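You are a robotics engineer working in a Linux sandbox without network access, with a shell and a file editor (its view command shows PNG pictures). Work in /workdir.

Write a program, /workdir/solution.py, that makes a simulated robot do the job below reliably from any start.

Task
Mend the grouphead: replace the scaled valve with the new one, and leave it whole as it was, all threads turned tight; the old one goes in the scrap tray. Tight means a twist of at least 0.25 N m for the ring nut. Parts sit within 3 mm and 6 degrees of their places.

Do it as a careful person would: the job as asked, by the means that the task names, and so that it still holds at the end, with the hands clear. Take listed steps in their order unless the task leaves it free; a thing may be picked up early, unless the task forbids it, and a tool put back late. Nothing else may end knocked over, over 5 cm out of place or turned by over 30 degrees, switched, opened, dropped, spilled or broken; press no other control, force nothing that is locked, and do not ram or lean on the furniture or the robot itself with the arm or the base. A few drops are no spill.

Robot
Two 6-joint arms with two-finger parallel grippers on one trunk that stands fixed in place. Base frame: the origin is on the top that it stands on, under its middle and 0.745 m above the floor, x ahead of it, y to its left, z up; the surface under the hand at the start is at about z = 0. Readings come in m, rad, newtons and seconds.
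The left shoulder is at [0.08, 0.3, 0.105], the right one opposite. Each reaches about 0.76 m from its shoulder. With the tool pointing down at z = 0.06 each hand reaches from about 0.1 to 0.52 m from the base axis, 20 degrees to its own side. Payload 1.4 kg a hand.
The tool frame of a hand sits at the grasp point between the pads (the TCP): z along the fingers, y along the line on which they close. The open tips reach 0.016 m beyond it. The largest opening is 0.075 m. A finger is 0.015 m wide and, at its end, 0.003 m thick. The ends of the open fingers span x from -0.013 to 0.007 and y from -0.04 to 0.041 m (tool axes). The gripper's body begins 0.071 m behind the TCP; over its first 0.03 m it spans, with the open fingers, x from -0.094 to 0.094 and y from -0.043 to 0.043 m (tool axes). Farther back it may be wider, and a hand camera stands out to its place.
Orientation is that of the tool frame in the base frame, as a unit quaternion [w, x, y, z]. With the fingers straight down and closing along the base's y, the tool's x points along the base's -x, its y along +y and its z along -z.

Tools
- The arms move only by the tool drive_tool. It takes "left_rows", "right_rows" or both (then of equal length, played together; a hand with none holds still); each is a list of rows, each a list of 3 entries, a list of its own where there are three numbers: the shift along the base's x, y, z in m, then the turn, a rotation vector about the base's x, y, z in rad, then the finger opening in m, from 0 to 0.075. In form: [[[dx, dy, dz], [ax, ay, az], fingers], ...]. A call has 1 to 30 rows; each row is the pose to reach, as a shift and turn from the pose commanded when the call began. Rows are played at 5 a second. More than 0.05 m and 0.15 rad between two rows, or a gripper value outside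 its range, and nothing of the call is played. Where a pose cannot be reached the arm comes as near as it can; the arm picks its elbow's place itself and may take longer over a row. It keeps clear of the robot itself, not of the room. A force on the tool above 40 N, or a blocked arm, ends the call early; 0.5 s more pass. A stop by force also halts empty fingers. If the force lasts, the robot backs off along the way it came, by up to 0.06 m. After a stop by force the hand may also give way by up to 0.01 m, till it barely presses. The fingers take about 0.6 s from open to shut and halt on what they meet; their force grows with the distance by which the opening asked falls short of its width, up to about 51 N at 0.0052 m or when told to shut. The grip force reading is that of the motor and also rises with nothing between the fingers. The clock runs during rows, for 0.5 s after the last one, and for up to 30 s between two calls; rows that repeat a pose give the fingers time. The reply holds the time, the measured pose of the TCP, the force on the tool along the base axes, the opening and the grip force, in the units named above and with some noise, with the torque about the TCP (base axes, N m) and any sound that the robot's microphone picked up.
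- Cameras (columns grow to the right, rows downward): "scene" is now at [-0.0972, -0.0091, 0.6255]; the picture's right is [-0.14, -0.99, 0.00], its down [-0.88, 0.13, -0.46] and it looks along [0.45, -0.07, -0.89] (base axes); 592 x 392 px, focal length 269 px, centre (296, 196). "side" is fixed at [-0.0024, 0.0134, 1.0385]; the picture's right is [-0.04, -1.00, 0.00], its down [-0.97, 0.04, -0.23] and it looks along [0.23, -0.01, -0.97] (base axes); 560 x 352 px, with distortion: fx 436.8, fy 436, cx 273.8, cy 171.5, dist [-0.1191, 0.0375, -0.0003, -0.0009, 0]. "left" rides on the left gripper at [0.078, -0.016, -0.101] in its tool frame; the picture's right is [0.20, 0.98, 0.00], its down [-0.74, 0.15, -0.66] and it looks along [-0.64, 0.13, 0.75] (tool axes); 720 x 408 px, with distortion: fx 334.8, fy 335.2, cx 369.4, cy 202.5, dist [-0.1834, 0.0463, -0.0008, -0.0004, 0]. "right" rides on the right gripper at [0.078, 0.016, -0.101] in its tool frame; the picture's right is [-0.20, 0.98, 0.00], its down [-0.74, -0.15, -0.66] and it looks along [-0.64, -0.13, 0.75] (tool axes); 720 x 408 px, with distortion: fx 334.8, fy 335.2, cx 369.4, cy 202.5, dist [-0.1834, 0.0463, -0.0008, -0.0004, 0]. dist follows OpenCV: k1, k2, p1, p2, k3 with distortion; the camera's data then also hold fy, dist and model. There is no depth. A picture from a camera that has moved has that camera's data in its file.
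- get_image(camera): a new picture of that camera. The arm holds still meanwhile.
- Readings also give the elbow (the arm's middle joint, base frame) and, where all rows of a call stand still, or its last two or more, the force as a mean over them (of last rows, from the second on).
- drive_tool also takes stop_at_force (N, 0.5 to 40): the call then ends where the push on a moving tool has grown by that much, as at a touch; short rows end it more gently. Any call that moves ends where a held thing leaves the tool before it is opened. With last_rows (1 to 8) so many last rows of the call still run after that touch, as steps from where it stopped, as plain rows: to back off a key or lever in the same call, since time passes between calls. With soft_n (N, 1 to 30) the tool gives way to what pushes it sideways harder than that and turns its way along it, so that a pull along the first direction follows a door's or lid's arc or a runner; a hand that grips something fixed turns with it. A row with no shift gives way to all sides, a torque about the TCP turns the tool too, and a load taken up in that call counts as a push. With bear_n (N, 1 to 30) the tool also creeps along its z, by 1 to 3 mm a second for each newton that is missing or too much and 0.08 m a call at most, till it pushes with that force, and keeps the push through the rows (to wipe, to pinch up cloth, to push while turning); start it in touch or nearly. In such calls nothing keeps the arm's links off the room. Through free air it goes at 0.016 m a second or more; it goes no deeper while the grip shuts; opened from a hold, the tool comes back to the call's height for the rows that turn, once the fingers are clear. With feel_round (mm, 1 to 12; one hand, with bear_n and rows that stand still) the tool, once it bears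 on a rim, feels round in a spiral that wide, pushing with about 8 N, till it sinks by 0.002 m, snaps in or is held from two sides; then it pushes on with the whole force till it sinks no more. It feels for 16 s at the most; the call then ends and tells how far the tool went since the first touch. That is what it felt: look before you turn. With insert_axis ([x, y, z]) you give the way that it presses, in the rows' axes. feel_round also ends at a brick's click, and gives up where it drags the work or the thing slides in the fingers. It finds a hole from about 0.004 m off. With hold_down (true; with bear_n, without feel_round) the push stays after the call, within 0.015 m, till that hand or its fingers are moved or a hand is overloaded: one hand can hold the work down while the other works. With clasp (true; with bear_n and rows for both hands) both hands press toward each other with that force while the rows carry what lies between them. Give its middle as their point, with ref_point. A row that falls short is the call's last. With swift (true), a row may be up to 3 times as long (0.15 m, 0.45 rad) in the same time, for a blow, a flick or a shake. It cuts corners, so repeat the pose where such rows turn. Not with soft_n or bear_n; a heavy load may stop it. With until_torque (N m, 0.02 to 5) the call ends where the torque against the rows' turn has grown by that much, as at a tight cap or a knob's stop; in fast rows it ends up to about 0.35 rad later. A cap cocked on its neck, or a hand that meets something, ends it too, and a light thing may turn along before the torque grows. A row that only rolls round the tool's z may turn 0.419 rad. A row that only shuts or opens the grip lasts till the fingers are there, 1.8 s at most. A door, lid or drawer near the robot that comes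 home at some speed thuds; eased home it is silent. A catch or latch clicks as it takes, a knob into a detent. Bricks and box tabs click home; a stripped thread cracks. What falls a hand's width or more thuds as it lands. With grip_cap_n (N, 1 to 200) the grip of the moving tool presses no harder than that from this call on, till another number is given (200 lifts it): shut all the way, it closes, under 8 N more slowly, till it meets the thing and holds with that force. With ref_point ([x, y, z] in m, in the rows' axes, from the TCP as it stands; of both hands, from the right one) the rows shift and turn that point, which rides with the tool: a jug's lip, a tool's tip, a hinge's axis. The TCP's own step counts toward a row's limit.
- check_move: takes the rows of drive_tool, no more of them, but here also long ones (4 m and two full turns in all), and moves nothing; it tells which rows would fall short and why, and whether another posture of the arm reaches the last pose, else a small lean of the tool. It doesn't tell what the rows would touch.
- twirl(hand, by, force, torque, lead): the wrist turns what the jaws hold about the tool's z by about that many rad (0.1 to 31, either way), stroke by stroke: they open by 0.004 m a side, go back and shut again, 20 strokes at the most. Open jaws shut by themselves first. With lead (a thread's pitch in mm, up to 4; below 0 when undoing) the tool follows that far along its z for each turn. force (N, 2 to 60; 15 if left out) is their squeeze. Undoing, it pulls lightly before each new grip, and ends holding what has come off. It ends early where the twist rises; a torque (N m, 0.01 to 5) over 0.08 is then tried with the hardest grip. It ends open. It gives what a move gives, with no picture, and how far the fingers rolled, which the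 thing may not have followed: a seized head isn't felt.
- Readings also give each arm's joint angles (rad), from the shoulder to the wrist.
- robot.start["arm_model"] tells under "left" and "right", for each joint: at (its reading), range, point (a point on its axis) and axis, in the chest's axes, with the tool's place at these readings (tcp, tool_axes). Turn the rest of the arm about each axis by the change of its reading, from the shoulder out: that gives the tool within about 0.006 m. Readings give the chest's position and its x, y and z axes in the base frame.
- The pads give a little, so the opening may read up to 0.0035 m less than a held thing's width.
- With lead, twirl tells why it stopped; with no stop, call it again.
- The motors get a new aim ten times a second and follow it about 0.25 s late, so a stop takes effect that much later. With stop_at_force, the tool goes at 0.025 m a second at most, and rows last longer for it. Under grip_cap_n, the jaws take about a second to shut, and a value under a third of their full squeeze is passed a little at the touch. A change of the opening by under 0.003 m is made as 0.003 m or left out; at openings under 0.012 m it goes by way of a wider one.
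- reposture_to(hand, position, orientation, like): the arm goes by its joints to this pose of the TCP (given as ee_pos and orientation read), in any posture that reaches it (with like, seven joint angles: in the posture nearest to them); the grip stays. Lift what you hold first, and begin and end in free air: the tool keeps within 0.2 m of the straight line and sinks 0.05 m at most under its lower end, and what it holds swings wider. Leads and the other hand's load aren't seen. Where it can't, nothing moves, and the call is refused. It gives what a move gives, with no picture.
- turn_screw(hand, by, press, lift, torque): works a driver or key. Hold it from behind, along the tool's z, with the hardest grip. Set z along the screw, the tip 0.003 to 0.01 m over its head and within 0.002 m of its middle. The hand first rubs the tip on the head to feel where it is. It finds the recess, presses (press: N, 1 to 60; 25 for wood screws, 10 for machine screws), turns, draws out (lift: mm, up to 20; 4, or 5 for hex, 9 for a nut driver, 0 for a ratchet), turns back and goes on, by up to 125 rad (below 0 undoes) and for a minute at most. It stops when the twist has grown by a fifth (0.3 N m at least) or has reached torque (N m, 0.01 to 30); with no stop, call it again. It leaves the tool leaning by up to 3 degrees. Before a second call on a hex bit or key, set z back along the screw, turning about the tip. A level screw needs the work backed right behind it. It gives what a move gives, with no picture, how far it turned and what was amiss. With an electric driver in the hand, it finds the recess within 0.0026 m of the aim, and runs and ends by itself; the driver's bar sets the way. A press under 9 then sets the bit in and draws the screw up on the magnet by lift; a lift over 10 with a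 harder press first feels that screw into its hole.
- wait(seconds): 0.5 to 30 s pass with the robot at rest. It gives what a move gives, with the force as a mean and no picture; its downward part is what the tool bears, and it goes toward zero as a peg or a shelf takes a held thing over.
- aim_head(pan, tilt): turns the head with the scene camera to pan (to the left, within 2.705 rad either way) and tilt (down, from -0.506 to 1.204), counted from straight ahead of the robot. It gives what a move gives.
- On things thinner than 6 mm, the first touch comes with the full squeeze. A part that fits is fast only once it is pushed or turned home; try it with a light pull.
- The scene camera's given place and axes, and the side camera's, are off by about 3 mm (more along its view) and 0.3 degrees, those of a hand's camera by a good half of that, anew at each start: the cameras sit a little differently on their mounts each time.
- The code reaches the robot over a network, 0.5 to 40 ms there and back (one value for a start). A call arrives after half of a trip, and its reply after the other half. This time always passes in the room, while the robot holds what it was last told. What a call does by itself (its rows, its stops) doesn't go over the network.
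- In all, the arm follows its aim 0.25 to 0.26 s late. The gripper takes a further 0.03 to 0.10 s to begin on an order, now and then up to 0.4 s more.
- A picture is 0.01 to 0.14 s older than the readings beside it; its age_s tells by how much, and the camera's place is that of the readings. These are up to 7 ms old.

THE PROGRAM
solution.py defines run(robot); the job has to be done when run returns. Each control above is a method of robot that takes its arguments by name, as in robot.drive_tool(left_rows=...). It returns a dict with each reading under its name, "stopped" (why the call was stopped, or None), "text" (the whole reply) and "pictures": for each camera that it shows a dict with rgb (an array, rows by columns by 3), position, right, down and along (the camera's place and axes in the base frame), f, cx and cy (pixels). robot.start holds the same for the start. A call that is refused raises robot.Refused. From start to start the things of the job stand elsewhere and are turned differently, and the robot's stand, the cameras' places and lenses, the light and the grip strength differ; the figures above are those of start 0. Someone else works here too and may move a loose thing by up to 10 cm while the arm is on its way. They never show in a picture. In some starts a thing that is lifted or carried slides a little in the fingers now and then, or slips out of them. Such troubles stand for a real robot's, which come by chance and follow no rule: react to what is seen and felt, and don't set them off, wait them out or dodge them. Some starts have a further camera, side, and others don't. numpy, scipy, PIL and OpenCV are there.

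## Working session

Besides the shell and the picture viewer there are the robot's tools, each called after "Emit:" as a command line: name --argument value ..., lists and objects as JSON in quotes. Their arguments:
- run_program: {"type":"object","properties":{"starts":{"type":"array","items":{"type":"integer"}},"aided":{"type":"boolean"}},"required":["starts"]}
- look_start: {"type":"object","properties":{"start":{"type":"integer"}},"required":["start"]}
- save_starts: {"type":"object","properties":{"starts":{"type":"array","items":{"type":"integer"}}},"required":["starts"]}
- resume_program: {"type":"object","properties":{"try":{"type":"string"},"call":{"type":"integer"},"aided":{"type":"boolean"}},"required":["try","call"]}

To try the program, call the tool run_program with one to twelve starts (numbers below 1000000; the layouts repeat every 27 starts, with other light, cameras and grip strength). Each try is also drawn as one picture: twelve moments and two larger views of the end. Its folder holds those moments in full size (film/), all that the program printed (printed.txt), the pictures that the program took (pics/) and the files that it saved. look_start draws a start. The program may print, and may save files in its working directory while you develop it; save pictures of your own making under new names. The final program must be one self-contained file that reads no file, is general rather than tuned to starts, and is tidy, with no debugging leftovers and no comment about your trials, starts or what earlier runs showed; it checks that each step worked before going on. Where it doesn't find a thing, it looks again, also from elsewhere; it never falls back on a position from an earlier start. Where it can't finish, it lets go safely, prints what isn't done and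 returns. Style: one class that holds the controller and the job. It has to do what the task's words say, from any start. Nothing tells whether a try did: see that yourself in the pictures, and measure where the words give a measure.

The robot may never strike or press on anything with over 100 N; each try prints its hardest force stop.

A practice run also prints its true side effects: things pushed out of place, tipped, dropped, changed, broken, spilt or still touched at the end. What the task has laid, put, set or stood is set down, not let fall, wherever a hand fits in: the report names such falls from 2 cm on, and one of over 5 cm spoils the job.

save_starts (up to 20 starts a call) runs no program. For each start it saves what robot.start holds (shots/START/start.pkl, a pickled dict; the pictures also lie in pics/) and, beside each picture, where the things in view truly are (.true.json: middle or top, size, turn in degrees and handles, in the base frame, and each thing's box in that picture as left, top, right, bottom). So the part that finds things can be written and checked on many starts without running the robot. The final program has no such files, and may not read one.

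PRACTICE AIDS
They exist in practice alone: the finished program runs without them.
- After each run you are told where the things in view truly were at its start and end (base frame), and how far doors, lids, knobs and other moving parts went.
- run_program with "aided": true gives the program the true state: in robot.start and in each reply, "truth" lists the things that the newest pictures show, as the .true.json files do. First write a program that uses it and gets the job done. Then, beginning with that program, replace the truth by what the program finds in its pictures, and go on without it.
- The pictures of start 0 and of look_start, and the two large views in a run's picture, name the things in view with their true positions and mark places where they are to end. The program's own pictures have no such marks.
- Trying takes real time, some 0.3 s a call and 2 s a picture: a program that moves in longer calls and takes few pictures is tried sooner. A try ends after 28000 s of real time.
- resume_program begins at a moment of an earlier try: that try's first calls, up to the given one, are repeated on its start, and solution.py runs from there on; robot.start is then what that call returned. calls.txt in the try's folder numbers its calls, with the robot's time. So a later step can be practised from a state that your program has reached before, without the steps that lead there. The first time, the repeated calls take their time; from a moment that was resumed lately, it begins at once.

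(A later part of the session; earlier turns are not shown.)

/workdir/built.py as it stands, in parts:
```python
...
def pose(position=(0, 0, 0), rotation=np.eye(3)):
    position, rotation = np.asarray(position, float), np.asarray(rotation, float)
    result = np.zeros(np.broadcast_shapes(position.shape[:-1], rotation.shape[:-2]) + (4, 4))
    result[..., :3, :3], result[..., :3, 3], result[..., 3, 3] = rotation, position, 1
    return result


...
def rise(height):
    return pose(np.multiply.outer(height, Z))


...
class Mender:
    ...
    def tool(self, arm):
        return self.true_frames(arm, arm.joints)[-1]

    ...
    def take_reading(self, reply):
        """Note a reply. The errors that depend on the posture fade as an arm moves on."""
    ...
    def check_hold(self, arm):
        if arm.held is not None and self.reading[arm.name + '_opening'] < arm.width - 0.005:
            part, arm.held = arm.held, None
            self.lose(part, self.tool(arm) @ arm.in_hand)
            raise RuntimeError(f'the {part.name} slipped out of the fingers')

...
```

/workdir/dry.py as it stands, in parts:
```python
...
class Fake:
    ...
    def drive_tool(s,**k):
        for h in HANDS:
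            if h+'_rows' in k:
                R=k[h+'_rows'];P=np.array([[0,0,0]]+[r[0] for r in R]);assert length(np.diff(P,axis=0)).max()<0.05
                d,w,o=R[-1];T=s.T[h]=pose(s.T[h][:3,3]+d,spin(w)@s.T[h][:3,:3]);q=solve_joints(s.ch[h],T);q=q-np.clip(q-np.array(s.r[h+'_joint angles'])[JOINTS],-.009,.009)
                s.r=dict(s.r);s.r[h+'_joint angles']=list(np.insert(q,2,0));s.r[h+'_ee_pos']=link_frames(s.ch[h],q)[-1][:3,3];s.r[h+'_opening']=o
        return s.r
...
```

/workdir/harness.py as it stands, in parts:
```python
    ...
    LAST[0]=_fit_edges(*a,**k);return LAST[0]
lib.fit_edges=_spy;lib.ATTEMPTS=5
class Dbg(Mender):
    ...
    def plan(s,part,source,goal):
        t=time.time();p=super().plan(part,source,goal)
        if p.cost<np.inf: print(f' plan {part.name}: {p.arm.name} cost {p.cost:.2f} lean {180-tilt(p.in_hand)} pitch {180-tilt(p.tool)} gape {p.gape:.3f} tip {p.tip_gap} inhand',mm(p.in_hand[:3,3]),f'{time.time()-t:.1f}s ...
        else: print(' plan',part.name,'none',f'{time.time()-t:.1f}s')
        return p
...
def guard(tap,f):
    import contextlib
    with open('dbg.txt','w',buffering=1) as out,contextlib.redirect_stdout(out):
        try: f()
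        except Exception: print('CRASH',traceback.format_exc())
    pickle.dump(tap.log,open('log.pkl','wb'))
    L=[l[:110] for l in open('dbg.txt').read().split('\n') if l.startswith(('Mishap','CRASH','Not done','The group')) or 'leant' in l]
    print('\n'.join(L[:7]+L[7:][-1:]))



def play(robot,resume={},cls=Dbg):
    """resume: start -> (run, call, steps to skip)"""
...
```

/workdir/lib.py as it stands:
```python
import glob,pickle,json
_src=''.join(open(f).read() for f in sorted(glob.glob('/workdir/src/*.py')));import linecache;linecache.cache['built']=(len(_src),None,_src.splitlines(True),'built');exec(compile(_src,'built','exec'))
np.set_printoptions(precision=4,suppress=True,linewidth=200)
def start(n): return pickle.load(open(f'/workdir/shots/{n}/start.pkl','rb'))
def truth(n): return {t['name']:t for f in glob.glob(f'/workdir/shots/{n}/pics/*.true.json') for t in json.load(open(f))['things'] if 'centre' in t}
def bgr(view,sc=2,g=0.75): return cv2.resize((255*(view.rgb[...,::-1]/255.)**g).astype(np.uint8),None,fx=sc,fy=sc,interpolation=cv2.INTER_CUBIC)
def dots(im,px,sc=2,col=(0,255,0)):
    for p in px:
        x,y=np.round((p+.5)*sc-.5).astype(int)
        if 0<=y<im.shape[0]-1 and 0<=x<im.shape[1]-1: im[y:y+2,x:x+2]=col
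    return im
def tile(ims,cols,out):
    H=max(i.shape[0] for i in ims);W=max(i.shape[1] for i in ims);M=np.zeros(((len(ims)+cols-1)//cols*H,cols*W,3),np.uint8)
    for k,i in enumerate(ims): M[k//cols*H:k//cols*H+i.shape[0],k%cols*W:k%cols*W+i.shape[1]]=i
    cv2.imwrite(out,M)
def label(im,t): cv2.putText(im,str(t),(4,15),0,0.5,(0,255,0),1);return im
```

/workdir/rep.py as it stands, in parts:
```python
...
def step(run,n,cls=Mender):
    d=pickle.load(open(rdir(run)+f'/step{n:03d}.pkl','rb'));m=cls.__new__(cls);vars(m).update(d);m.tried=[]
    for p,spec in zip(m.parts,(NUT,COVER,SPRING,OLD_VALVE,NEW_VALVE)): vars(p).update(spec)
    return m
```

```bash
cd /workdir; cat > faults.py <<'E'
from harness import *
class Faulty(Dbg):
    faults=[];cur=None
    def persist(s,step,*parts):
        s.cur=step.__name__;return super().persist(step,*parts)
    def due(s,kind,name):
        for f in Faulty.faults:
            if f[:3]==(kind,s.cur,name): Faulty.faults.remove(f);print('FAULT',f);return f
    def drop(s,arm):
        for o in (min(OPEN,arm.width+0.012),0.0):
            s.take_reading(s.robot.drive_tool(**{arm.name+'_rows':[[[0,0,0],[0,0,0],o]]*3}))
        s.check_hold(arm)
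    def glide(s,arm,tool,*a,**k):
        if arm.held is not None and s.lifting and s.due('lift',arm.held.name):
            now=s.tool(arm);super().glide(arm,rise(min(0.03,tool[2,3]-now[2,3]))@now,*a,**k);s.drop(arm)
        return super().glide(arm,tool,*a,**k)
    lifting=False
    def take(s,part,source,plan):
        s.lifting=True
        try: super().take(part,source,plan)
        finally: s.lifting=False
        if s.due('high',part.name): s.drop(plan.arm)
    def arrive(s,arm,tool,at):
        v=super().arrive(arm,tool,at)
        if arm.held is not None and s.due('carry',arm.held.name): s.drop(arm)
        return v
    def bring(s,part,goal,arrived):
        f=s.due('shift',part.name)
        if f: part.frame=pose([*f[3],0])@part.frame
        f=s.due('tray',part.name)
        if f: s.tray=pose([*f[3],0])@s.tray
        f=s.due('head',part.name)
        if f: s.mean[HEAD]+=f[3]
        return super().bring(part,goal,arrived)
    def screw_down(s):
        super().screw_down()
        if s.due('loose',None): s.tight=False
N,C,SP,OV,NV='ring nut','valve cover','valve spring','scaled valve','new valve'
def go(robot,table):
    S=int(os.getcwd().split('start')[-1].split('_')[0]);Faulty.faults=list(table.get(S,[]));play(robot,cls=Faulty)
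E
cat > solution.py <<'E'
import sys;sys.path.insert(0,'/workdir')
from faults import *
T={108:[('lift','take_off',N),('lift','put_in',NV)],
109:[('lift','take_off',SP),('lift','put_in',C)],
111:[('lift','scrap',OV),('lift','put_in',SP)],
118:[('high','take_off',C),('shift','put_in',N,(0.0,-0.07))],
121:[('high','take_off',SP),('tray','scrap',OV,(-0.04,-0.05))],
126:[('high','scrap',OV),('shift','put_in',SP,(0.05,0.04))],
128:[('high','take_off',N),('head','put_in',SP,(0.02,0.03,0.15))],
130:[('carry','put_in',NV),('loose','screw_down',None)],
131:[('carry','put_in',SP),('lift','put_in',N)],
132:[('carry','take_off',C)],
135:[('carry','put_in',C),('shift','put_in',NV,(-0.03,0.06))],
136:[('lift','put_in',NV),('carry','put_in',N)]}
def run(robot): go(robot,T)
E
sed -i "s/l.startswith(('Mishap','CRASH',/l.startswith(('FAULT','Mishap','CRASH',/; s/L\[:7\]+L\[7:\]\[-1:\]/L[:9]+L[9:][-1:]/; s/lib.ATTEMPTS=5/lib.ATTEMPTS=6/" harness.py; python -c "import solution"
```

```text
(no output)
```

Emit:
run_program --starts '[108,109,111,118,121,126,128,130,131,132,135,136]' --aided true

```text
start 108: the program ran to its end; ended at 700 s after 403 calls; force stops 0; side effects: none; picture: runs/026_start108/film.png
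truly, at the start (base frame, m): new valve middle [0.301, -0.079, 0.043], turned -7.0 degrees; valve cover middle [0.3, 0.125, 0.108], turned -90.0 degrees; ring nut middle [0.3, 0.125, 0.096], turned -90.0 degrees; scrap tray top [0.23, -0.04, 0.016], turned 90.0 degrees; grouphead leaflet middle [0.532, 0.165, 0.133], turned -90.0 degrees; spare grouphead middle [0.278, 0.125, 0.055], turned -90.0 degrees; white parts board middle [0.285, 0.125, 0.014], turned -90.0 degrees; scrap tray middle [0.23, -0.04, 0.023], turned -90.0 degrees
truly, at the end (base frame, m): new valve middle [0.299, 0.125, 0.091], turned 32.0 degrees; valve cover middle [0.3, 0.125, 0.108], turned -90.0 degrees; ring nut middle [0.3, 0.125, 0.096], turned 55.0 degrees; scaled valve middle [0.23, -0.039, 0.025], turned 37.0 degrees; scrap tray top [0.23, -0.04, 0.016], turned 90.0 degrees; scrap tray middle [0.23, -0.04, 0.023], turned -90.0 degrees; spare grouphead middle [0.277, 0.125, 0.055], turned -90.0 degrees; white parts board middle [0.285, 0.125, 0.014], turned -90.0 degrees; grouphead leaflet middle [0.532, 0.165, 0.133], turned -90.0 degrees
FAULT ('lift', 'take_off', 'ring nut')
Mishap: the ring nut slipped out of the fingers
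FAULT ('lift', 'put_in', 'new valve')
Mishap: the new valve slipped out of the fingers
The grouphead is mended.

start 109: the program ran to its end; ended at 673 s after 399 calls; force stops 0; side effects: none; picture: runs/026_start109/film.png
truly, at the start (base frame, m): new valve middle [0.4, -0.05, 0.043], turned -139.0 degrees; valve cover middle [0.35, 0.175, 0.108], turned -90.0 degrees; ring nut middle [0.35, 0.175, 0.096], turned -90.0 degrees; scrap tray top [0.28, 0.01, 0.016], turned 90.0 degrees; spare grouphead middle [0.328, 0.175, 0.055], turned -90.0 degrees; white parts board middle [0.335, 0.175, 0.014], turned -90.0 degrees; grouphead leaflet middle [0.623, 0.316, 0.133], turned -90.0 degrees; scrap tray middle [0.28, 0.01, 0.023], turned -90.0 degrees
truly, at the end (base frame, m): new valve middle [0.349, 0.175, 0.091], turned -122.0 degrees; valve cover middle [0.35, 0.175, 0.108], turned -60.0 degrees; ring nut middle [0.35, 0.175, 0.096], turned 83.0 degrees; scaled valve middle [0.278, 0.011, 0.025], turned 50.0 degrees; scrap tray top [0.28, 0.01, 0.016], turned 90.0 degrees; spare grouphead middle [0.327, 0.175, 0.055], turned -90.0 degrees; white parts board middle [0.335, 0.175, 0.014], turned -90.0 degrees; scrap tray middle [0.28, 0.01, 0.023], turned -90.0 degrees; grouphead leaflet middle [0.623, 0.316, 0.133], turned -90.0 degrees
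FAULT ('lift', 'take_off', 'valve spring')
Mishap: the valve spring slipped out of the fingers
FAULT ('lift', 'put_in', 'valve cover')
Mishap: the valve cover slipped out of the fingers
The grouphead is mended.

start 111: the program ran to its end; ended at 708 s after 400 calls; force stops 0; side effects: none; picture: runs/026_start111/film.png
truly, at the start (base frame, m): new valve middle [0.394, 0.092, 0.043], turned 66.0 degrees; valve cover middle [0.3, 0.075, 0.108], turned -90.0 degrees; ring nut middle [0.3, 0.075, 0.096], turned -90.0 degrees; scrap tray top [0.23, -0.09, 0.016], turned 90.0 degrees; grouphead leaflet middle [0.571, 0.162, 0.133], turned -90.0 degrees; spare grouphead middle [0.278, 0.075, 0.055], turned -90.0 degrees; white parts board middle [0.285, 0.075, 0.014], turned -90.0 degrees; scrap tray middle [0.23, -0.09, 0.023], turned -90.0 degrees
truly, at the end (base frame, m): new valve middle [0.3, 0.074, 0.091], turned 39.0 degrees; valve cover middle [0.3, 0.075, 0.108], turned -93.0 degrees; ring nut middle [0.3, 0.075, 0.096], turned 78.0 degrees; scaled valve middle [0.229, -0.095, 0.025], turned 43.0 degrees; scrap tray top [0.23, -0.09, 0.016], turned 90.0 degrees; scrap tray middle [0.23, -0.09, 0.023], turned -90.0 degrees; spare grouphead middle [0.277, 0.075, 0.055], turned -90.0 degrees; white parts board middle [0.285, 0.075, 0.014], turned -90.0 degrees; grouphead leaflet middle [0.571, 0.162, 0.133], turned -90.0 degrees
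FAULT ('lift', 'scrap', 'scaled valve')
Mishap: the scaled valve slipped out of the fingers
FAULT ('lift', 'put_in', 'valve spring')
Mishap: the valve spring slipped out of the fingers
The grouphead is mended.

start 118: the program ran to its end; ended at 753 s after 439 calls; force stops 0; side effects: none; picture: runs/026_start118/film.png
truly, at the start (base frame, m): new valve middle [0.358, -0.1, 0.043], turned -109.0 degrees; valve cover middle [0.35, 0.025, 0.108], turned -90.0 degrees; ring nut middle [0.35, 0.025, 0.096], turned -90.0 degrees; scrap tray top [0.28, -0.14, 0.016], turned 90.0 degrees; scrap tray middle [0.28, -0.14, 0.023], turned -90.0 degrees; spare grouphead middle [0.328, 0.025, 0.055], turned -90.0 degrees; grouphead leaflet middle [0.602, 0.086, 0.133], turned -93.0 degrees; white parts board middle [0.335, 0.025, 0.014], turned -90.0 degrees
truly, at the end (base frame, m): new valve middle [0.349, 0.025, 0.091], turned -96.0 degrees; valve cover middle [0.349, 0.025, 0.108], turned -71.0 degrees; ring nut middle [0.35, 0.025, 0.096], turned 43.0 degrees; scaled valve middle [0.281, -0.143, 0.025], turned -70.0 degrees; scrap tray top [0.28, -0.14, 0.016], turned 90.0 degrees; scrap tray middle [0.28, -0.14, 0.023], turned -90.0 degrees; spare grouphead middle [0.327, 0.025, 0.055], turned -90.0 degrees; white parts board middle [0.335, 0.025, 0.014], turned -90.0 degrees
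FAULT ('high', 'take_off', 'valve cover')
Mishap: the valve cover slipped out of the fingers
FAULT ('shift', 'put_in', 'ring nut', (0.0, -0.07))
Mishap: the ring nut is no longer where it was
The grouphead is mended.

start 121: the program ran to its end; ended at 653 s after 384 calls; force stops 0; side effects: none; picture: runs/026_start121/film.png
truly, at the start (base frame, m): new valve middle [0.448, 0.049, 0.043], turned -37.0 degrees; valve cover middle [0.35, 0.125, 0.108], turned -90.0 degrees; ring nut middle [0.35, 0.125, 0.096], turned -90.0 degrees; scrap tray top [0.28, -0.04, 0.016], turned 90.0 degrees; spare grouphead middle [0.328, 0.125, 0.055], turned -90.0 degrees; white parts board middle [0.335, 0.125, 0.014], turned -90.0 degrees; grouphead leaflet middle [0.594, 0.137, 0.133], turned -92.0 degrees; scrap tray middle [0.28, -0.04, 0.023], turned -90.0 degrees
truly, at the end (base frame, m): new valve middle [0.35, 0.126, 0.091], turned -33.0 degrees; valve cover middle [0.35, 0.125, 0.108], turned -101.0 degrees; ring nut middle [0.35, 0.125, 0.096], turned 78.0 degrees; scaled valve middle [0.274, -0.038, 0.025], turned -15.0 degrees; scrap tray top [0.28, -0.04, 0.016], turned 90.0 degrees; scrap tray middle [0.28, -0.04, 0.023], turned -90.0 degrees; spare grouphead middle [0.328, 0.125, 0.055], turned -90.0 degrees; white parts board middle [0.335, 0.125, 0.014], turned -90.0 degrees
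FAULT ('high', 'take_off', 'valve spring')
Mishap: the valve spring slipped out of the fingers
FAULT ('tray', 'scrap', 'scaled valve', (-0.04, -0.05))
Mishap: the scrap tray has been moved
The grouphead is mended.

start 126: the program ran to its end; ended at 2128 s after 538 calls; force stops 0; side effects: none; picture: runs/026_start126/film.png
truly, at the start (base frame, m): new valve middle [0.414, -0.097, 0.031], turned 28.0 degrees; valve cover middle [0.3, 0.075, 0.108], turned -90.0 degrees; ring nut middle [0.3, 0.075, 0.096], turned -90.0 degrees; scrap tray top [0.252, -0.087, 0.016], turned 154.0 degrees; grouphead leaflet middle [0.549, 0.192, 0.133], turned -88.0 degrees; spare grouphead middle [0.278, 0.075, 0.055], turned -90.0 degrees; white parts board middle [0.285, 0.075, 0.014], turned -90.0 degrees; scrap tray middle [0.252, -0.087, 0.023], turned -26.0 degrees
truly, at the end (base frame, m): new valve middle [0.299, 0.075, 0.091], turned 62.0 degrees; valve spring middle [0.299, 0.074, 0.098], turned -86.0 degrees; valve cover middle [0.363, 0.274, 0.035], turned -34.0 degrees; ring nut middle [0.245, 0.275, 0.022], turned 105.0 degrees; scaled valve middle [0.252, -0.082, 0.025], turned 66.0 degrees; scrap tray top [0.252, -0.087, 0.016], turned 154.0 degrees; scrap tray middle [0.252, -0.087, 0.023], turned -26.0 degrees; spare grouphead middle [0.277, 0.075, 0.055], turned -90.0 degrees; grouphead leaflet middle [0.549, 0.192, 0.133], turned -88.0 degrees; white parts board middle [0.285, 0.075, 0.014], turned -90.0 degrees
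FAULT ('high', 'scrap', 'scaled valve')
Mishap: the scaled valve slipped out of the fingers
FAULT ('shift', 'put_in', 'valve spring', (0.05, 0.04))
Mishap: the valve spring is no longer where it was
Mishap: the valve cover slipped out of the fingers
Mishap: no arm can move the valve cover
Mishap: the valve cover is no longer where it was
Mishap: no arm can move the valve cover
Mishap: no arm can move the valve cover
Not done: fit the valve cover; fit the ring nut; tighten the ring nut

start 128: the program ran to its end; ended at 937 s after 520 calls; force stops 0; side effects: none; picture: runs/026_start128/film.png
truly, at the start (base frame, m): new valve middle [0.38, -0.209, 0.043], turned -97.0 degrees; valve cover middle [0.35, 0.025, 0.108], turned -90.0 degrees; ring nut middle [0.35, 0.025, 0.096], turned -90.0 degrees; scrap tray top [0.328, -0.117, 0.016], turned -76.0 degrees; scrap tray middle [0.328, -0.117, 0.023], turned 104.0 degrees; spare grouphead middle [0.328, 0.025, 0.055], turned -90.0 degrees; white parts board middle [0.335, 0.025, 0.014], turned -90.0 degrees; grouphead leaflet middle [0.608, 0.036, 0.133], turned -88.0 degrees
truly, at the end (base frame, m): new valve middle [0.352, 0.023, 0.091], turned -66.0 degrees; valve cover middle [0.351, 0.024, 0.108], turned -91.0 degrees; ring nut middle [0.351, 0.024, 0.096], turned -135.0 degrees; scaled valve middle [0.332, -0.116, 0.025], turned -111.0 degrees; scrap tray top [0.329, -0.118, 0.016], turned -76.0 degrees; scrap tray middle [0.329, -0.118, 0.023], turned 104.0 degrees; spare grouphead middle [0.329, 0.024, 0.055], turned -90.0 degrees; white parts board middle [0.336, 0.024, 0.014], turned -90.0 degrees
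FAULT ('high', 'take_off', 'ring nut')
Mishap: the ring nut slipped out of the fingers
Mishap: the ring nut slipped out of the fingers
Mishap: the fingers missed the scaled valve
FAULT ('head', 'put_in', 'valve spring', (0.02, 0.03, 0.15))
Mishap: the grouphead is not where it was
Mishap: the valve spring does not go down
   !! 353 drive_tool ['the left forearm leant on something, up to 19 N']
   !! 354 drive_tool ['the left forearm leant on something, up to 18 N']
The grouphead is mended.

start 130: the program ran to its end; ended at 1059 s after 611 calls; force stops 0; side effects: none; picture: runs/026_start130/film.png
truly, at the start (base frame, m): new valve middle [0.392, -0.108, 0.043], turned 179.0 degrees; valve cover middle [0.35, 0.125, 0.108], turned -90.0 degrees; ring nut middle [0.35, 0.125, 0.096], turned -90.0 degrees; scrap tray top [0.28, -0.04, 0.016], turned 90.0 degrees; grouphead leaflet middle [0.581, 0.27, 0.133], turned -90.0 degrees; spare grouphead middle [0.328, 0.125, 0.055], turned -90.0 degrees; white parts board middle [0.335, 0.125, 0.014], turned -90.0 degrees; scrap tray middle [0.28, -0.04, 0.023], turned -90.0 degrees
truly, at the end (base frame, m): new valve middle [0.349, 0.125, 0.091], turned -155.0 degrees; valve cover middle [0.349, 0.125, 0.108], turned -90.0 degrees; ring nut middle [0.35, 0.125, 0.096], turned 169.0 degrees; scaled valve middle [0.268, -0.036, 0.025], turned 13.0 degrees; scrap tray top [0.28, -0.04, 0.016], turned 90.0 degrees; scrap tray middle [0.28, -0.04, 0.023], turned -90.0 degrees; spare grouphead middle [0.327, 0.125, 0.055], turned -90.0 degrees; white parts board middle [0.335, 0.125, 0.014], turned -90.0 degrees; grouphead leaflet middle [0.581, 0.27, 0.133], turned -90.0 degrees
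FAULT ('carry', 'put_in', 'new valve')
Mishap: the new valve slipped out of the fingers
FAULT ('loose', 'screw_down', None)
The grouphead is mended.

start 131: the program ran to its end; ended at 873 s after 450 calls; force stops 0; side effects: none; picture: runs/026_start131/film.png
truly, at the start (base frame, m): new valve middle [0.367, -0.226, 0.043], turned 32.0 degrees; valve cover middle [0.35, -0.025, 0.108], turned -90.0 degrees; ring nut middle [0.35, -0.025, 0.096], turned -90.0 degrees; scrap tray top [0.28, -0.19, 0.016], turned 90.0 degrees; scrap tray middle [0.28, -0.19, 0.023], turned -90.0 degrees; spare grouphead middle [0.328, -0.025, 0.055], turned -90.0 degrees; white parts board middle [0.335, -0.025, 0.014], turned -90.0 degrees; grouphead leaflet middle [0.599, 0.065, 0.133], turned -90.0 degrees
truly, at the end (base frame, m): new valve middle [0.349, -0.025, 0.091], turned 66.0 degrees; valve cover middle [0.349, -0.025, 0.108], turned -87.0 degrees; ring nut middle [0.35, -0.025, 0.096], turned 111.0 degrees; scaled valve middle [0.28, -0.19, 0.025], turned -139.0 degrees; scrap tray top [0.28, -0.19, 0.016], turned 90.0 degrees; scrap tray middle [0.28, -0.19, 0.023], turned -90.0 degrees; spare grouphead middle [0.327, -0.025, 0.055], turned -90.0 degrees; white parts board middle [0.335, -0.025, 0.014], turned -90.0 degrees; serving slate middle [0.235, 0.875, 0.004], turned -90.0 degrees
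FAULT ('carry', 'put_in', 'valve spring')
Mishap: the valve spring slipped out of the fingers
Mishap: the valve spring is not to be seen
FAULT ('lift', 'put_in', 'ring nut')
Mishap: the ring nut slipped out of the fingers
The grouphead is mended.

start 132: the program ran to its end; ended at 653 s after 357 calls; force stops 0; side effects: none; picture: runs/026_start132/film.png
truly, at the start (base frame, m): new valve middle [0.36, -0.067, 0.021], turned 159.0 degrees; valve cover middle [0.3, 0.075, 0.108], turned -90.0 degrees; ring nut middle [0.3, 0.075, 0.096], turned -90.0 degrees; scrap tray top [0.23, -0.09, 0.016], turned 90.0 degrees; grouphead leaflet middle [0.531, 0.112, 0.133], turned -88.0 degrees; spare grouphead middle [0.278, 0.075, 0.055], turned -90.0 degrees; white parts board middle [0.285, 0.075, 0.014], turned -90.0 degrees; scrap tray middle [0.23, -0.09, 0.023], turned -90.0 degrees
truly, at the end (base frame, m): new valve middle [0.3, 0.075, 0.091], turned -10.0 degrees; valve cover middle [0.3, 0.075, 0.108], turned -83.0 degrees; ring nut middle [0.3, 0.075, 0.096], turned 113.0 degrees; scaled valve middle [0.235, -0.092, 0.025], turned -140.0 degrees; scrap tray top [0.23, -0.09, 0.016], turned 90.0 degrees; scrap tray middle [0.23, -0.09, 0.023], turned -90.0 degrees; spare grouphead middle [0.278, 0.075, 0.055], turned -90.0 degrees; white parts board middle [0.285, 0.075, 0.014], turned -90.0 degrees; grouphead leaflet middle [0.531, 0.112, 0.133], turned -88.0 degrees
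FAULT ('carry', 'take_off', 'valve cover')
Mishap: the valve cover slipped out of the fingers
The grouphead is mended.

start 135: the program ran to its end; ended at 1406 s after 605 calls; force stops 0; side effects: none; picture: runs/026_start135/film.png
truly, at the start (base frame, m): new valve middle [0.301, -0.079, 0.043], turned -7.0 degrees; valve cover middle [0.3, 0.125, 0.108], turned -90.0 degrees; ring nut middle [0.3, 0.125, 0.096], turned -90.0 degrees; scrap tray top [0.23, -0.04, 0.016], turned 90.0 degrees; grouphead leaflet middle [0.532, 0.165, 0.133], turned -90.0 degrees; spare grouphead middle [0.278, 0.125, 0.055], turned -90.0 degrees; white parts board middle [0.285, 0.125, 0.014], turned -90.0 degrees; scrap tray middle [0.23, -0.04, 0.023], turned -90.0 degrees
truly, at the end (base frame, m): new valve middle [0.296, 0.118, 0.091], turned 11.0 degrees; valve cover middle [0.295, 0.116, 0.126], turned -70.0 degrees; ring nut middle [0.248, 0.322, 0.022], turned 141.0 degrees; scaled valve middle [0.235, -0.042, 0.025], turned 33.0 degrees; scrap tray top [0.228, -0.043, 0.016], turned 90.0 degrees; scrap tray middle [0.228, -0.043, 0.023], turned -90.0 degrees; spare grouphead middle [0.274, 0.118, 0.055], turned -90.0 degrees; white parts board middle [0.283, 0.122, 0.014], turned -90.0 degrees; grouphead leaflet middle [0.532, 0.165, 0.133], turned -90.0 degrees
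FAULT ('shift', 'put_in', 'new valve', (-0.03, 0.06))
Mishap: the new valve is no longer where it was
FAULT ('carry', 'put_in', 'valve cover')
Mishap: the valve cover slipped out of the fingers
Mishap: the fingers missed the valve cover
Mishap: the ring nut does not go down
Mishap: the ring nut does not go down
Mishap: the ring nut does not go down
Mishap: the ring nut does not go down
Not done: fit the ring nut; tighten the ring nut

start 136: the program ran to its end; ended at 630 s after 358 calls; force stops 0; side effects: none; picture: runs/026_start136/film.png
truly, at the start (base frame, m): new valve middle [0.4, -0.05, 0.043], turned -139.0 degrees; valve cover middle [0.35, 0.175, 0.108], turned -90.0 degrees; ring nut middle [0.35, 0.175, 0.096], turned -90.0 degrees; scrap tray top [0.28, 0.01, 0.016], turned 90.0 degrees; spare grouphead middle [0.328, 0.175, 0.055], turned -90.0 degrees; white parts board middle [0.335, 0.175, 0.014], turned -90.0 degrees; grouphead leaflet middle [0.623, 0.316, 0.133], turned -90.0 degrees; scrap tray middle [0.28, 0.01, 0.023], turned -90.0 degrees
truly, at the end (base frame, m): new valve middle [0.349, 0.175, 0.091], turned -103.0 degrees; valve cover middle [0.35, 0.175, 0.108], turned -91.0 degrees; ring nut middle [0.35, 0.175, 0.096], turned 82.0 degrees; scaled valve middle [0.28, 0.007, 0.025], turned 50.0 degrees; scrap tray top [0.28, 0.01, 0.016], turned 90.0 degrees; spare grouphead middle [0.328, 0.175, 0.055], turned -90.0 degrees; white parts board middle [0.335, 0.175, 0.014], turned -90.0 degrees; scrap tray middle [0.28, 0.01, 0.023], turned -90.0 degrees; grouphead leaflet middle [0.623, 0.316, 0.133], turned -90.0 degrees
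FAULT ('lift', 'put_in', 'new valve')
Mishap: the new valve slipped out of the fingers
FAULT ('carry', 'put_in', 'ring nut')
Mishap: the ring nut slipped out of the fingers
The grouphead is mended.
```

```bash
cd /workdir; wc -l src/*.py; cat src/a_head.py; cat show.sh; cat solution.py
```

```text
   85 src/a_head.py
  149 src/b_geometry.py
  253 src/c_vision.py
  341 src/d_core.py
  240 src/e_look.py
  161 src/f_find.py
  246 src/g_handle.py
  209 src/h_job.py
 1684 total
"""Replace the scaled valve of a grouphead with the new one.

The ring nut, the cover and the spring come off and are stood on the board, the old valve is laid
in the scrap tray, the new one goes in, and the rest goes back in reverse order. The hand cameras
track the edges of the board and the grouphead, which tells where the soft arms truly are.
Lengths are in metres and angles in radians.
"""
from itertools import product
from types import SimpleNamespace as Record

import cv2
import numpy as np
from scipy.spatial.transform import Rotation

X, Y, Z = np.eye(3)
HANDS = ('left', 'right')
JOINTS = [0, 1, 3, 4, 5, 6]  # the readings that belong to real joints
STRETCH = 0.98  # the cosine of the least bend of an elbow
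DARK, LIGHT, ANY, BRASS, RED, STRIPED = range(6)  # how a thing stands out from what lies behind it

# The shapes of the things. Board and grouphead have their origin under the valve's axis.
BOARD_TOP = 0.012
BOARD = (-0.140, -0.250, 0.0), (0.110, 0.250, BOARD_TOP)
SOCKETS, SOCKET_TOP = ((0.0452, -0.1352), (0.0452, -0.1953)), 0.0275
PEG = (0.050, 0.120)
PLATE = (-0.1101, -0.060, BOARD_TOP), (0.065, 0.060, 0.0267)
UPRIGHT = (0.0503, -0.045, 0.020), (0.0625, 0.045, 0.0832)
MOUTH_TOP, BORE = 0.097, 0.0128
MOUTH = [(0.085, MOUTH_TOP, 0.018, BRASS)]
TRAY, TRAY_FLOOR = ((-0.045, -0.055, 0.0), (0.045, 0.055, 0.022)), 0.004
LEAFLET_LEAN = 0.48  # the leaflet has its origin in the middle of its front foot
LEAFLET = (0.0, -0.210, 0.0), (0.004, 0.210, 0.297)
LEAFLET_PANEL = (0.0, -0.194, 0.024), (0.0, -0.057, 0.118)
PITCH, THREAD = 0.002, 0.0064  # the nut's rise for each turn, and until it is free
TIGHT = 0.55  # the twist in N m as it is read, which includes the wrist's friction
ATTEMPTS = 8
BENCH = -0.47, 0.62  # the arms stay between these values of y

# The parts: sections (bottom, top, radius, look) along the axis, rings (height, radius) on the end
# faces, the height of the foot when fitted, how far above that it is already guided, the fingers'
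# squeeze in newtons and, the best first, the tilts at which it rests and the heights and widths to take it at.
NUT = dict(name='ring nut', sections=[(0.0, 0.019, 0.0236, BRASS)], rings=[(0.0, 0.0185), (0.019, 0.0138)],
           seat=0.087, guided=0.004, rests=(0, np.pi / 2), squeeze=40, holds=[(0.020, 0.047), (-0.001, 0.047)])
COVER = dict(name='valve cover', rings=[(0.0, 0.009), (0.046, 0.0097)],
             sections=[(0.0, 0.012, 0.0123, BRASS), (0.012, 0.015, 0.0175, ANY), (0.015, 0.043, 0.0127, ANY),
                       (0.043, 0.046, 0.0097, ANY)],
             seat=0.085, guided=0.006, rests=(0, 1.73), squeeze=30, holds=[(0.039, 0.0254), (-0.006, 0.0246)])
SPRING = dict(name='valve spring', sections=[(0.001, 0.037, 0.0075, STRIPED)], rings=[],
              seat=0.079, guided=0.012, rests=(0, np.pi / 2), squeeze=15, holds=[(0.038, 0.0164), (0.027, 0.0164)])
NEW_VALVE = dict(name='new valve', rings=[],
                 sections=[(0.0, 0.012, 0.003, BRASS), (0.012, 0.014, 0.0105, DARK), (0.014, 0.019, 0.011, BRASS),
                           (0.019, 0.062, 0.004, BRASS)],
                 seat=0.060, guided=0.010, rests=(1.73, 0), squeeze=30,
                 holds=[(0.058, 0.008), (0.046, 0.008), (0.008, 0.022), (0.036, 0.008)])
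OLD_VALVE = dict(NEW_VALVE, name='scaled valve',
                 sections=[(*shape, ANY if look == BRASS else look) for *shape, look in NEW_VALVE['sections']])

# The hand in the tool frame; a finger's y counts from its inner face.
OPEN, RELEASE = 0.075, 0.018
DOWNWARD = np.diag([-1.0, 1.0, -1.0, 1.0])
FINGER_EDGES = [((0.0072, 0.0070, -0.0136), (0.0072, 0.0023, 0.0124), Y),
                ((0.0059, 0.0, 0.0144), (-0.0044, 0.0, 0.0144), Z),
                ((-0.0044, 0.0, 0.0144), (-0.0171, 0.0, 0.0001), -X),
                ((-0.0171, 0.0, 0.0001), (-0.0266, 0.0, -0.0139), -X)]
FINGER_HULL = np.array([(0.007, 0, 0.0145), (0.0075, 0.0025, 0.013), (-0.0045, 0, 0.0145), (-0.017, 0, 0),
                        (0.0075, 0.007, -0.014), (-0.027, 0, -0.014), (0.0075, 0.026, -0.050), (0.0075, 0.026, -0.072),
                        (0.0075, 0, -0.072), (-0.045, 0.003, -0.045), (-0.045, 0.003, -0.072)])
FINGER_BALLS = np.array([(0.005, 0.001, 0.0142, 0.002), (-0.003, 0.001, 0.0142, 0.002), (0.004, 0.002, 0.003, 0.004),
                         (-0.011, 0.002, 0.003, 0.004), (0.002, 0.003, -0.012, 0.006), (-0.020, 0.003, -0.012, 0.007),
                         (-0.002, 0.008, -0.030, 0.012), (-0.030, 0.006, -0.032, 0.012), (-0.004, 0.014, -0.055, 0.018),
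                         (-0.045, 0.012, -0.056, 0.018)])
HAND_BALLS = np.array([(x, y, z, 0.024) for x, z in ((-0.076, -0.068), (-0.040, -0.078), (-0.005, -0.085))
                       for y in (-0.045, 0, 0.045)]
                      + [(0.085, 0, -0.110, 0.036), (0.040, 0, -0.130, 0.022),
                         (-0.044, 0, -0.125, 0.045), (-0.044, 0, -0.166, 0.045)])

# The belief: for each arm the steady joint errors, the shift of its foot, the joint errors that pass
# with the posture, the error of its camera's mount and the joints' sag when the hand is held level;
# then how the grouphead has shifted. The links also trail their motors by the gears' play.
STEADY, FOOT, PASSING, MOUNT, SAG = slice(0, 6), slice(6, 9), slice(9, 15), slice(15, 21), slice(21, 27)
ARM_MEAN = np.r_[np.zeros(21), 0, 0.001, 0.006, 0.008, 0, 0]
ARM_SPREAD = np.r_[[0.03] * 6, 0.007, 0.007, 0.003, [0.004] * 6, 0.0012, 0.0012, 0.0022, [0.002] * 3,
                   0, 0.003, 0.007, 0.005, 0, 0]
HEAD = slice(54, 57)
PLAY = np.array([0.0024, 0.0006, 0, 0, 0.0014, 0.0015])
#!/bin/bash
f=$(ls -d /workdir/runs/$1_start$2)/dbg.txt; [ -f $f ] || f=${f%dbg.txt}printed.txt
grep -v '^  [a-z]' $f | grep -v '^$' | cut -c1-${3:-175}
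import sys;sys.path.insert(0,'/workdir')
from faults import *
T={108:[('lift','take_off',N),('lift','put_in',NV)],
109:[('lift','take_off',SP),('lift','put_in',C)],
111:[('lift','scrap',OV),('lift','put_in',SP)],
118:[('high','take_off',C),('shift','put_in',N,(0.0,-0.07))],
121:[('high','take_off',SP),('tray','scrap',OV,(-0.04,-0.05))],
126:[('high','scrap',OV),('shift','put_in',SP,(0.05,0.04))],
128:[('high','take_off',N),('head','put_in',SP,(0.02,0.03,0.15))],
130:[('carry','put_in',NV),('loose','screw_down',None)],
131:[('carry','put_in',SP),('lift','put_in',N)],
132:[('carry','take_off',C)],
135:[('carry','put_in',C),('shift','put_in',NV,(-0.03,0.06))],
136:[('lift','put_in',NV),('carry','put_in',N)]}
def run(robot): go(robot,T)
```

```bash
cd /workdir; cat src/h_job.py
```

```text
    # ---- the ring nut

    def plan_strokes(self):
        """The arm and the tool poses round the nut, relative to its seat, that give the longest strokes."""
        options, headings = [], np.arange(-np.pi, np.pi, 0.1)
        for arm, lean in product(self.arms, np.arange(0, 0.45, 0.07)):
            away = self.seat(self.nut)[:3, 3] - arm.chain.offsets[0]
            grips = turn(Z, np.arctan2(away[1], away[0]) + headings) @ rise(self.nut.holds[0][0]) @ turn(Y, -lean) @ DOWNWARD
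            tools = pose(self.grouphead()[:3, 3]) @ rise(self.nut.seat + np.array([0, 0.012])) @ grips[:, None]
            cost = self.rate(arm, tools, OPEN, self.surroundings(arm, but=self.nut))
            fine = (cost < np.inf) & (np.abs(self.joints_for(arm, tools)[:, 0, 5]) < 1.75)
            for run in np.split(np.arange(len(fine)), np.flatnonzero(~fine)):
                run = run[fine[run]]
                if len(run) > 8:
                    options.append((len(run) * 0.1 - 6 * lean, arm, grips[run]))
        if not options:
            raise RuntimeError('no arm can turn the ring nut')
        return max(options, key=lambda option: option[0])[1:]

    def on_nut(self, grips):
        return pose(self.seat(self.nut)[:3, 3]) @ grips

    def over_nut(self, arm, grips):
        """A tool pose clear above the nut, at the middle of the stroke, leaning as little as the reach allows."""
        tools = rise(0.045) @ self.on_nut(grips[len(grips) // 2]) @ turn(Y, -np.arange(0, 0.8, 0.05))
        return tools[np.argmax(joint_room(arm.chain, self.joints_for(arm, tools)) > 0.04)]

    def swing(self, arm, grips, index):
        """Swing the open fingers round the nut to one of the grips."""
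        now = length(turn_between(grips, self.tool(arm))).argmin()
        way = np.linspace(now, index, abs(index - now) + 1).round().astype(int)
        self.follow(arm, self.joints_for(arm, self.on_nut(grips[way])))

    def reach_nut(self, arm, grips):
        self.rest(self.other(arm))
        arm.opening = OPEN
        self.arrive(arm, self.over_nut(arm, grips), True)
        self.glide(arm, self.on_nut(grips[len(grips) // 2]))

    def leave_nut(self, arm, grips):
        self.swing(arm, grips, len(grips) // 2)
        self.glide(arm, self.over_nut(arm, grips))

    def regrip_nut(self, arm, grips, squeeze):
        """Shut the fingers on the nut at the first of the grips."""
        self.swing(arm, grips, 0)
        self.look(arm)
        self.settle(arm, self.on_nut(grips[0]))
        self.relax(arm)
        self.squeeze(arm, 0.0, grip_cap_n=squeeze)
        self.check_nut(arm)

    def check_nut(self, arm):
        if abs(self.reading[arm.name + '_opening'] - self.nut.holds[0][1]) > 0.004:
            raise RuntimeError('the ring nut is not between the fingers')

    def stroke(self, arm, angle, sink=0.0, **options):
        """Turn the held nut along its thread. False if the robot ended the stroke early."""
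        first, axis = self.tool(arm), pose(self.seat(self.nut)[:3, 3])
        angles = np.linspace(0, angle, int(abs(angle) / 0.1) + 2)[1:]
        tools = rise(angles * PITCH / (2 * np.pi) - sink) @ axis @ turn(Z, angles) @ inverse(axis) @ first
        whole = self.follow(arm, self.joints_for(arm, tools), free=False, **options)
        turned = (turn_between(first, self.tool(arm))[2] - angle / 2 + np.pi) % (2 * np.pi) - np.pi + angle / 2
        self.nut.loosened = np.clip(self.nut.loosened + turned * PITCH / (2 * np.pi), 0, THREAD)
        self.cov[HEAD, HEAD] += np.diag([0.001, 0.001, 0.02]) ** 2
        self.check_nut(arm)
        return whole

    def rises(self, arm, pull):
        """Try the held nut with a light pull, given as a height to aim at."""
        tool = self.tool(arm)
        self.glide(arm, rise(pull) @ tool, free=False)
        risen = self.miss(arm, tool)[2]
        self.glide(arm, tool, free=False)
        self.relax(arm)
        return risen > 0.0035

    def unscrew(self):
        """Undo the nut until a light pull lifts it."""
        arm, grips = self.plan_strokes()
        self.reach_nut(arm, grips)
        pull = 0.007
        for _ in range(25):
            self.regrip_nut(arm, grips, self.nut.squeeze)
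            self.stroke(arm, 0.1 * (len(grips) - 1))
            free = False
            if self.nut.loosened >= THREAD:
                free, pull = self.rises(arm, pull), min(pull + 0.002, 0.012)
            self.squeeze(arm, OPEN)
            if free:
                return self.leave_nut(arm, grips)
        raise RuntimeError('the ring nut does not come off')

    def tighten(self, arm, grips):
        """Turn the nut on in small steps with the hardest grip. True once it bears the twist."""
        self.regrip_nut(arm, grips[max(0, len(grips) // 2 - 5):], 200)
        first, axis, twists = self.tool(arm), pose(self.seat(self.nut)[:3, 3]), [0.0]
        for angle in np.arange(0.03, 0.8, 0.03):
            self.follow(arm, self.joints_for(arm, axis @ turn(Z, -angle) @ inverse(axis) @ first[None]), free=False)
            twists.append(self.reading[arm.name + '_ft_torque'][2])
            if min(twists[-2:]) > TIGHT:
                break
        self.check_nut(arm)
        self.relax(arm)
        self.squeeze(arm, OPEN)
        return min(twists[-2:]) > TIGHT

    def screw_down(self):
        """Run the nut down its thread and tighten it. It stays loose if it jams early or never gets to an end."""
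        arm, grips = self.plan_strokes()
        grips, angle, jams = grips[::-1], 0.1 * (len(grips) - 1), 0
        self.reach_nut(arm, grips)
        for _ in range(int(2 * np.pi * (THREAD / PITCH + 3) / angle) + 3):
            self.regrip_nut(arm, grips, self.nut.squeeze)
            whole = self.stroke(arm, -angle, 0.0015, until_torque=0.3)
            self.squeeze(arm, OPEN)
            jams = 0 if whole else jams + 1
            self.tight = not whole and self.nut.loosened < PITCH and self.tighten(arm, grips)
            if self.tight or jams > 2:
                break
        self.leave_nut(arm, grips)

    # ---- the job

    def survey(self):
        """Find the things from above, and learn each arm's errors from a few looks at the grouphead."""
        view = read_view(self.robot.start['pictures']['scene'])
        self.board = self.seek('grouphead', self.find_board, view)
        self.leaflet = self.find_leaflet(view)
        self.tray = self.find_tray(view)
        for arm in self.arms:
            list(self.views_of(carry(self.board, 0.11 * Z[None])[0], (0.3, 0.25), [arm]))
        self.new_valve.last_seen = carry(self.board, np.array([(*SOCKETS[0], 0)]))[0]
        self.scene = self.overview()
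        if self.leaflet is None:
            self.leaflet = self.find_leaflet(self.scene)
        self.find(self.new_valve)

    def take_off(self, part):
        """Take a part off the grouphead and stand it on the board."""
        def off():
            return not part.fitted and length((middle_of(part, part.frame) - self.grouphead()[:3, 3])[:2]) > 0.03
        self.bring(part, self.free_spots, off)

    def scrap(self, part):
        """Lay a part in the tray, and see that it lies there."""
        def lies_there():
            if self.in_tray(part, part.frame):
                part.frame, merit = self.near(part, middle_of(part, part.frame))
                if merit < 0.6:
                    self.lose(part, part.frame)
                    raise RuntimeError(f'the {part.name} is not seen in the tray')
            return self.in_tray(part, part.frame)
        self.bring(part, self.tray_spots, lies_there)

    def put_in(self, part):
        """Put a part on its seat."""
        self.bring(part, self.station, lambda: part.fitted)

    def back_off(self):
        """After a mishap, open the fingers that hold nothing and rise clear."""
        for arm in self.arms:
            if arm.held is None and arm.opening == 0:
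                self.squeeze(arm, OPEN if self.reading[arm.name + '_opening'] > 0.03 else 0.04)
            if not arm.resting and self.clearance(arm, arm.joints, self.obstacles()) < 0.015:
                ways = rise(np.array([0.04, 0.03, 0.02, 0.01, 0.0])) @ self.tool(arm)
                self.glide(arm, ways[np.argmax(joint_room(arm.chain, self.joints_for(arm, ways)) > 0)], free=False)

    def persist(self, step, *parts):
        """Do a step, taking it up again after each mishap. False if it keeps failing."""
        self.tried = []
        for attempt in range(ATTEMPTS):
            try:
                if attempt:
                    self.back_off()
                step(*parts)
                return True
            except (RuntimeError, self.robot.Refused) as mishap:
                print('Mishap:', mishap)
        return False

    def withdraw(self):
        """Set down whatever is still held, and put both arms aside."""
        self.back_off()
        for arm in self.arms:
            if arm.held is not None:
                self.leave(arm, self.free_spots(arm.held))
        for arm in self.arms:
            self.rest(arm)

    def mend(self):
        """Do the steps in their order, and put the top together anew if the nut does not get tight."""
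        parts = self.nut, self.cover, self.spring
        opening = [('undo the ring nut', self.unscrew)] + [(f'take off the {part.name}', self.take_off, part) for part in parts]
        exchange = [('scrap the scaled valve', self.scrap, self.old_valve), ('fit the new valve', self.put_in, self.new_valve)]
        closing = [(f'fit the {part.name}', self.put_in, part) for part in parts[::-1]] + [('tighten the ring nut', self.screw_down)]
        steps, repeats = [('find the things', self.survey)] + opening + exchange + closing, 2
        while steps and self.persist(*steps[0][1:]):
            steps.pop(0)
            if not steps and not self.tight and repeats:
                steps, repeats = opening + closing, repeats - 1
        self.persist(self.withdraw)
        if self.tight:
            print('The grouphead is mended.')
        else:
            print('Not done:', '; '.join(step[0] for step in steps or closing[-1:]))

def run(robot):
    Mender(robot).mend()
```

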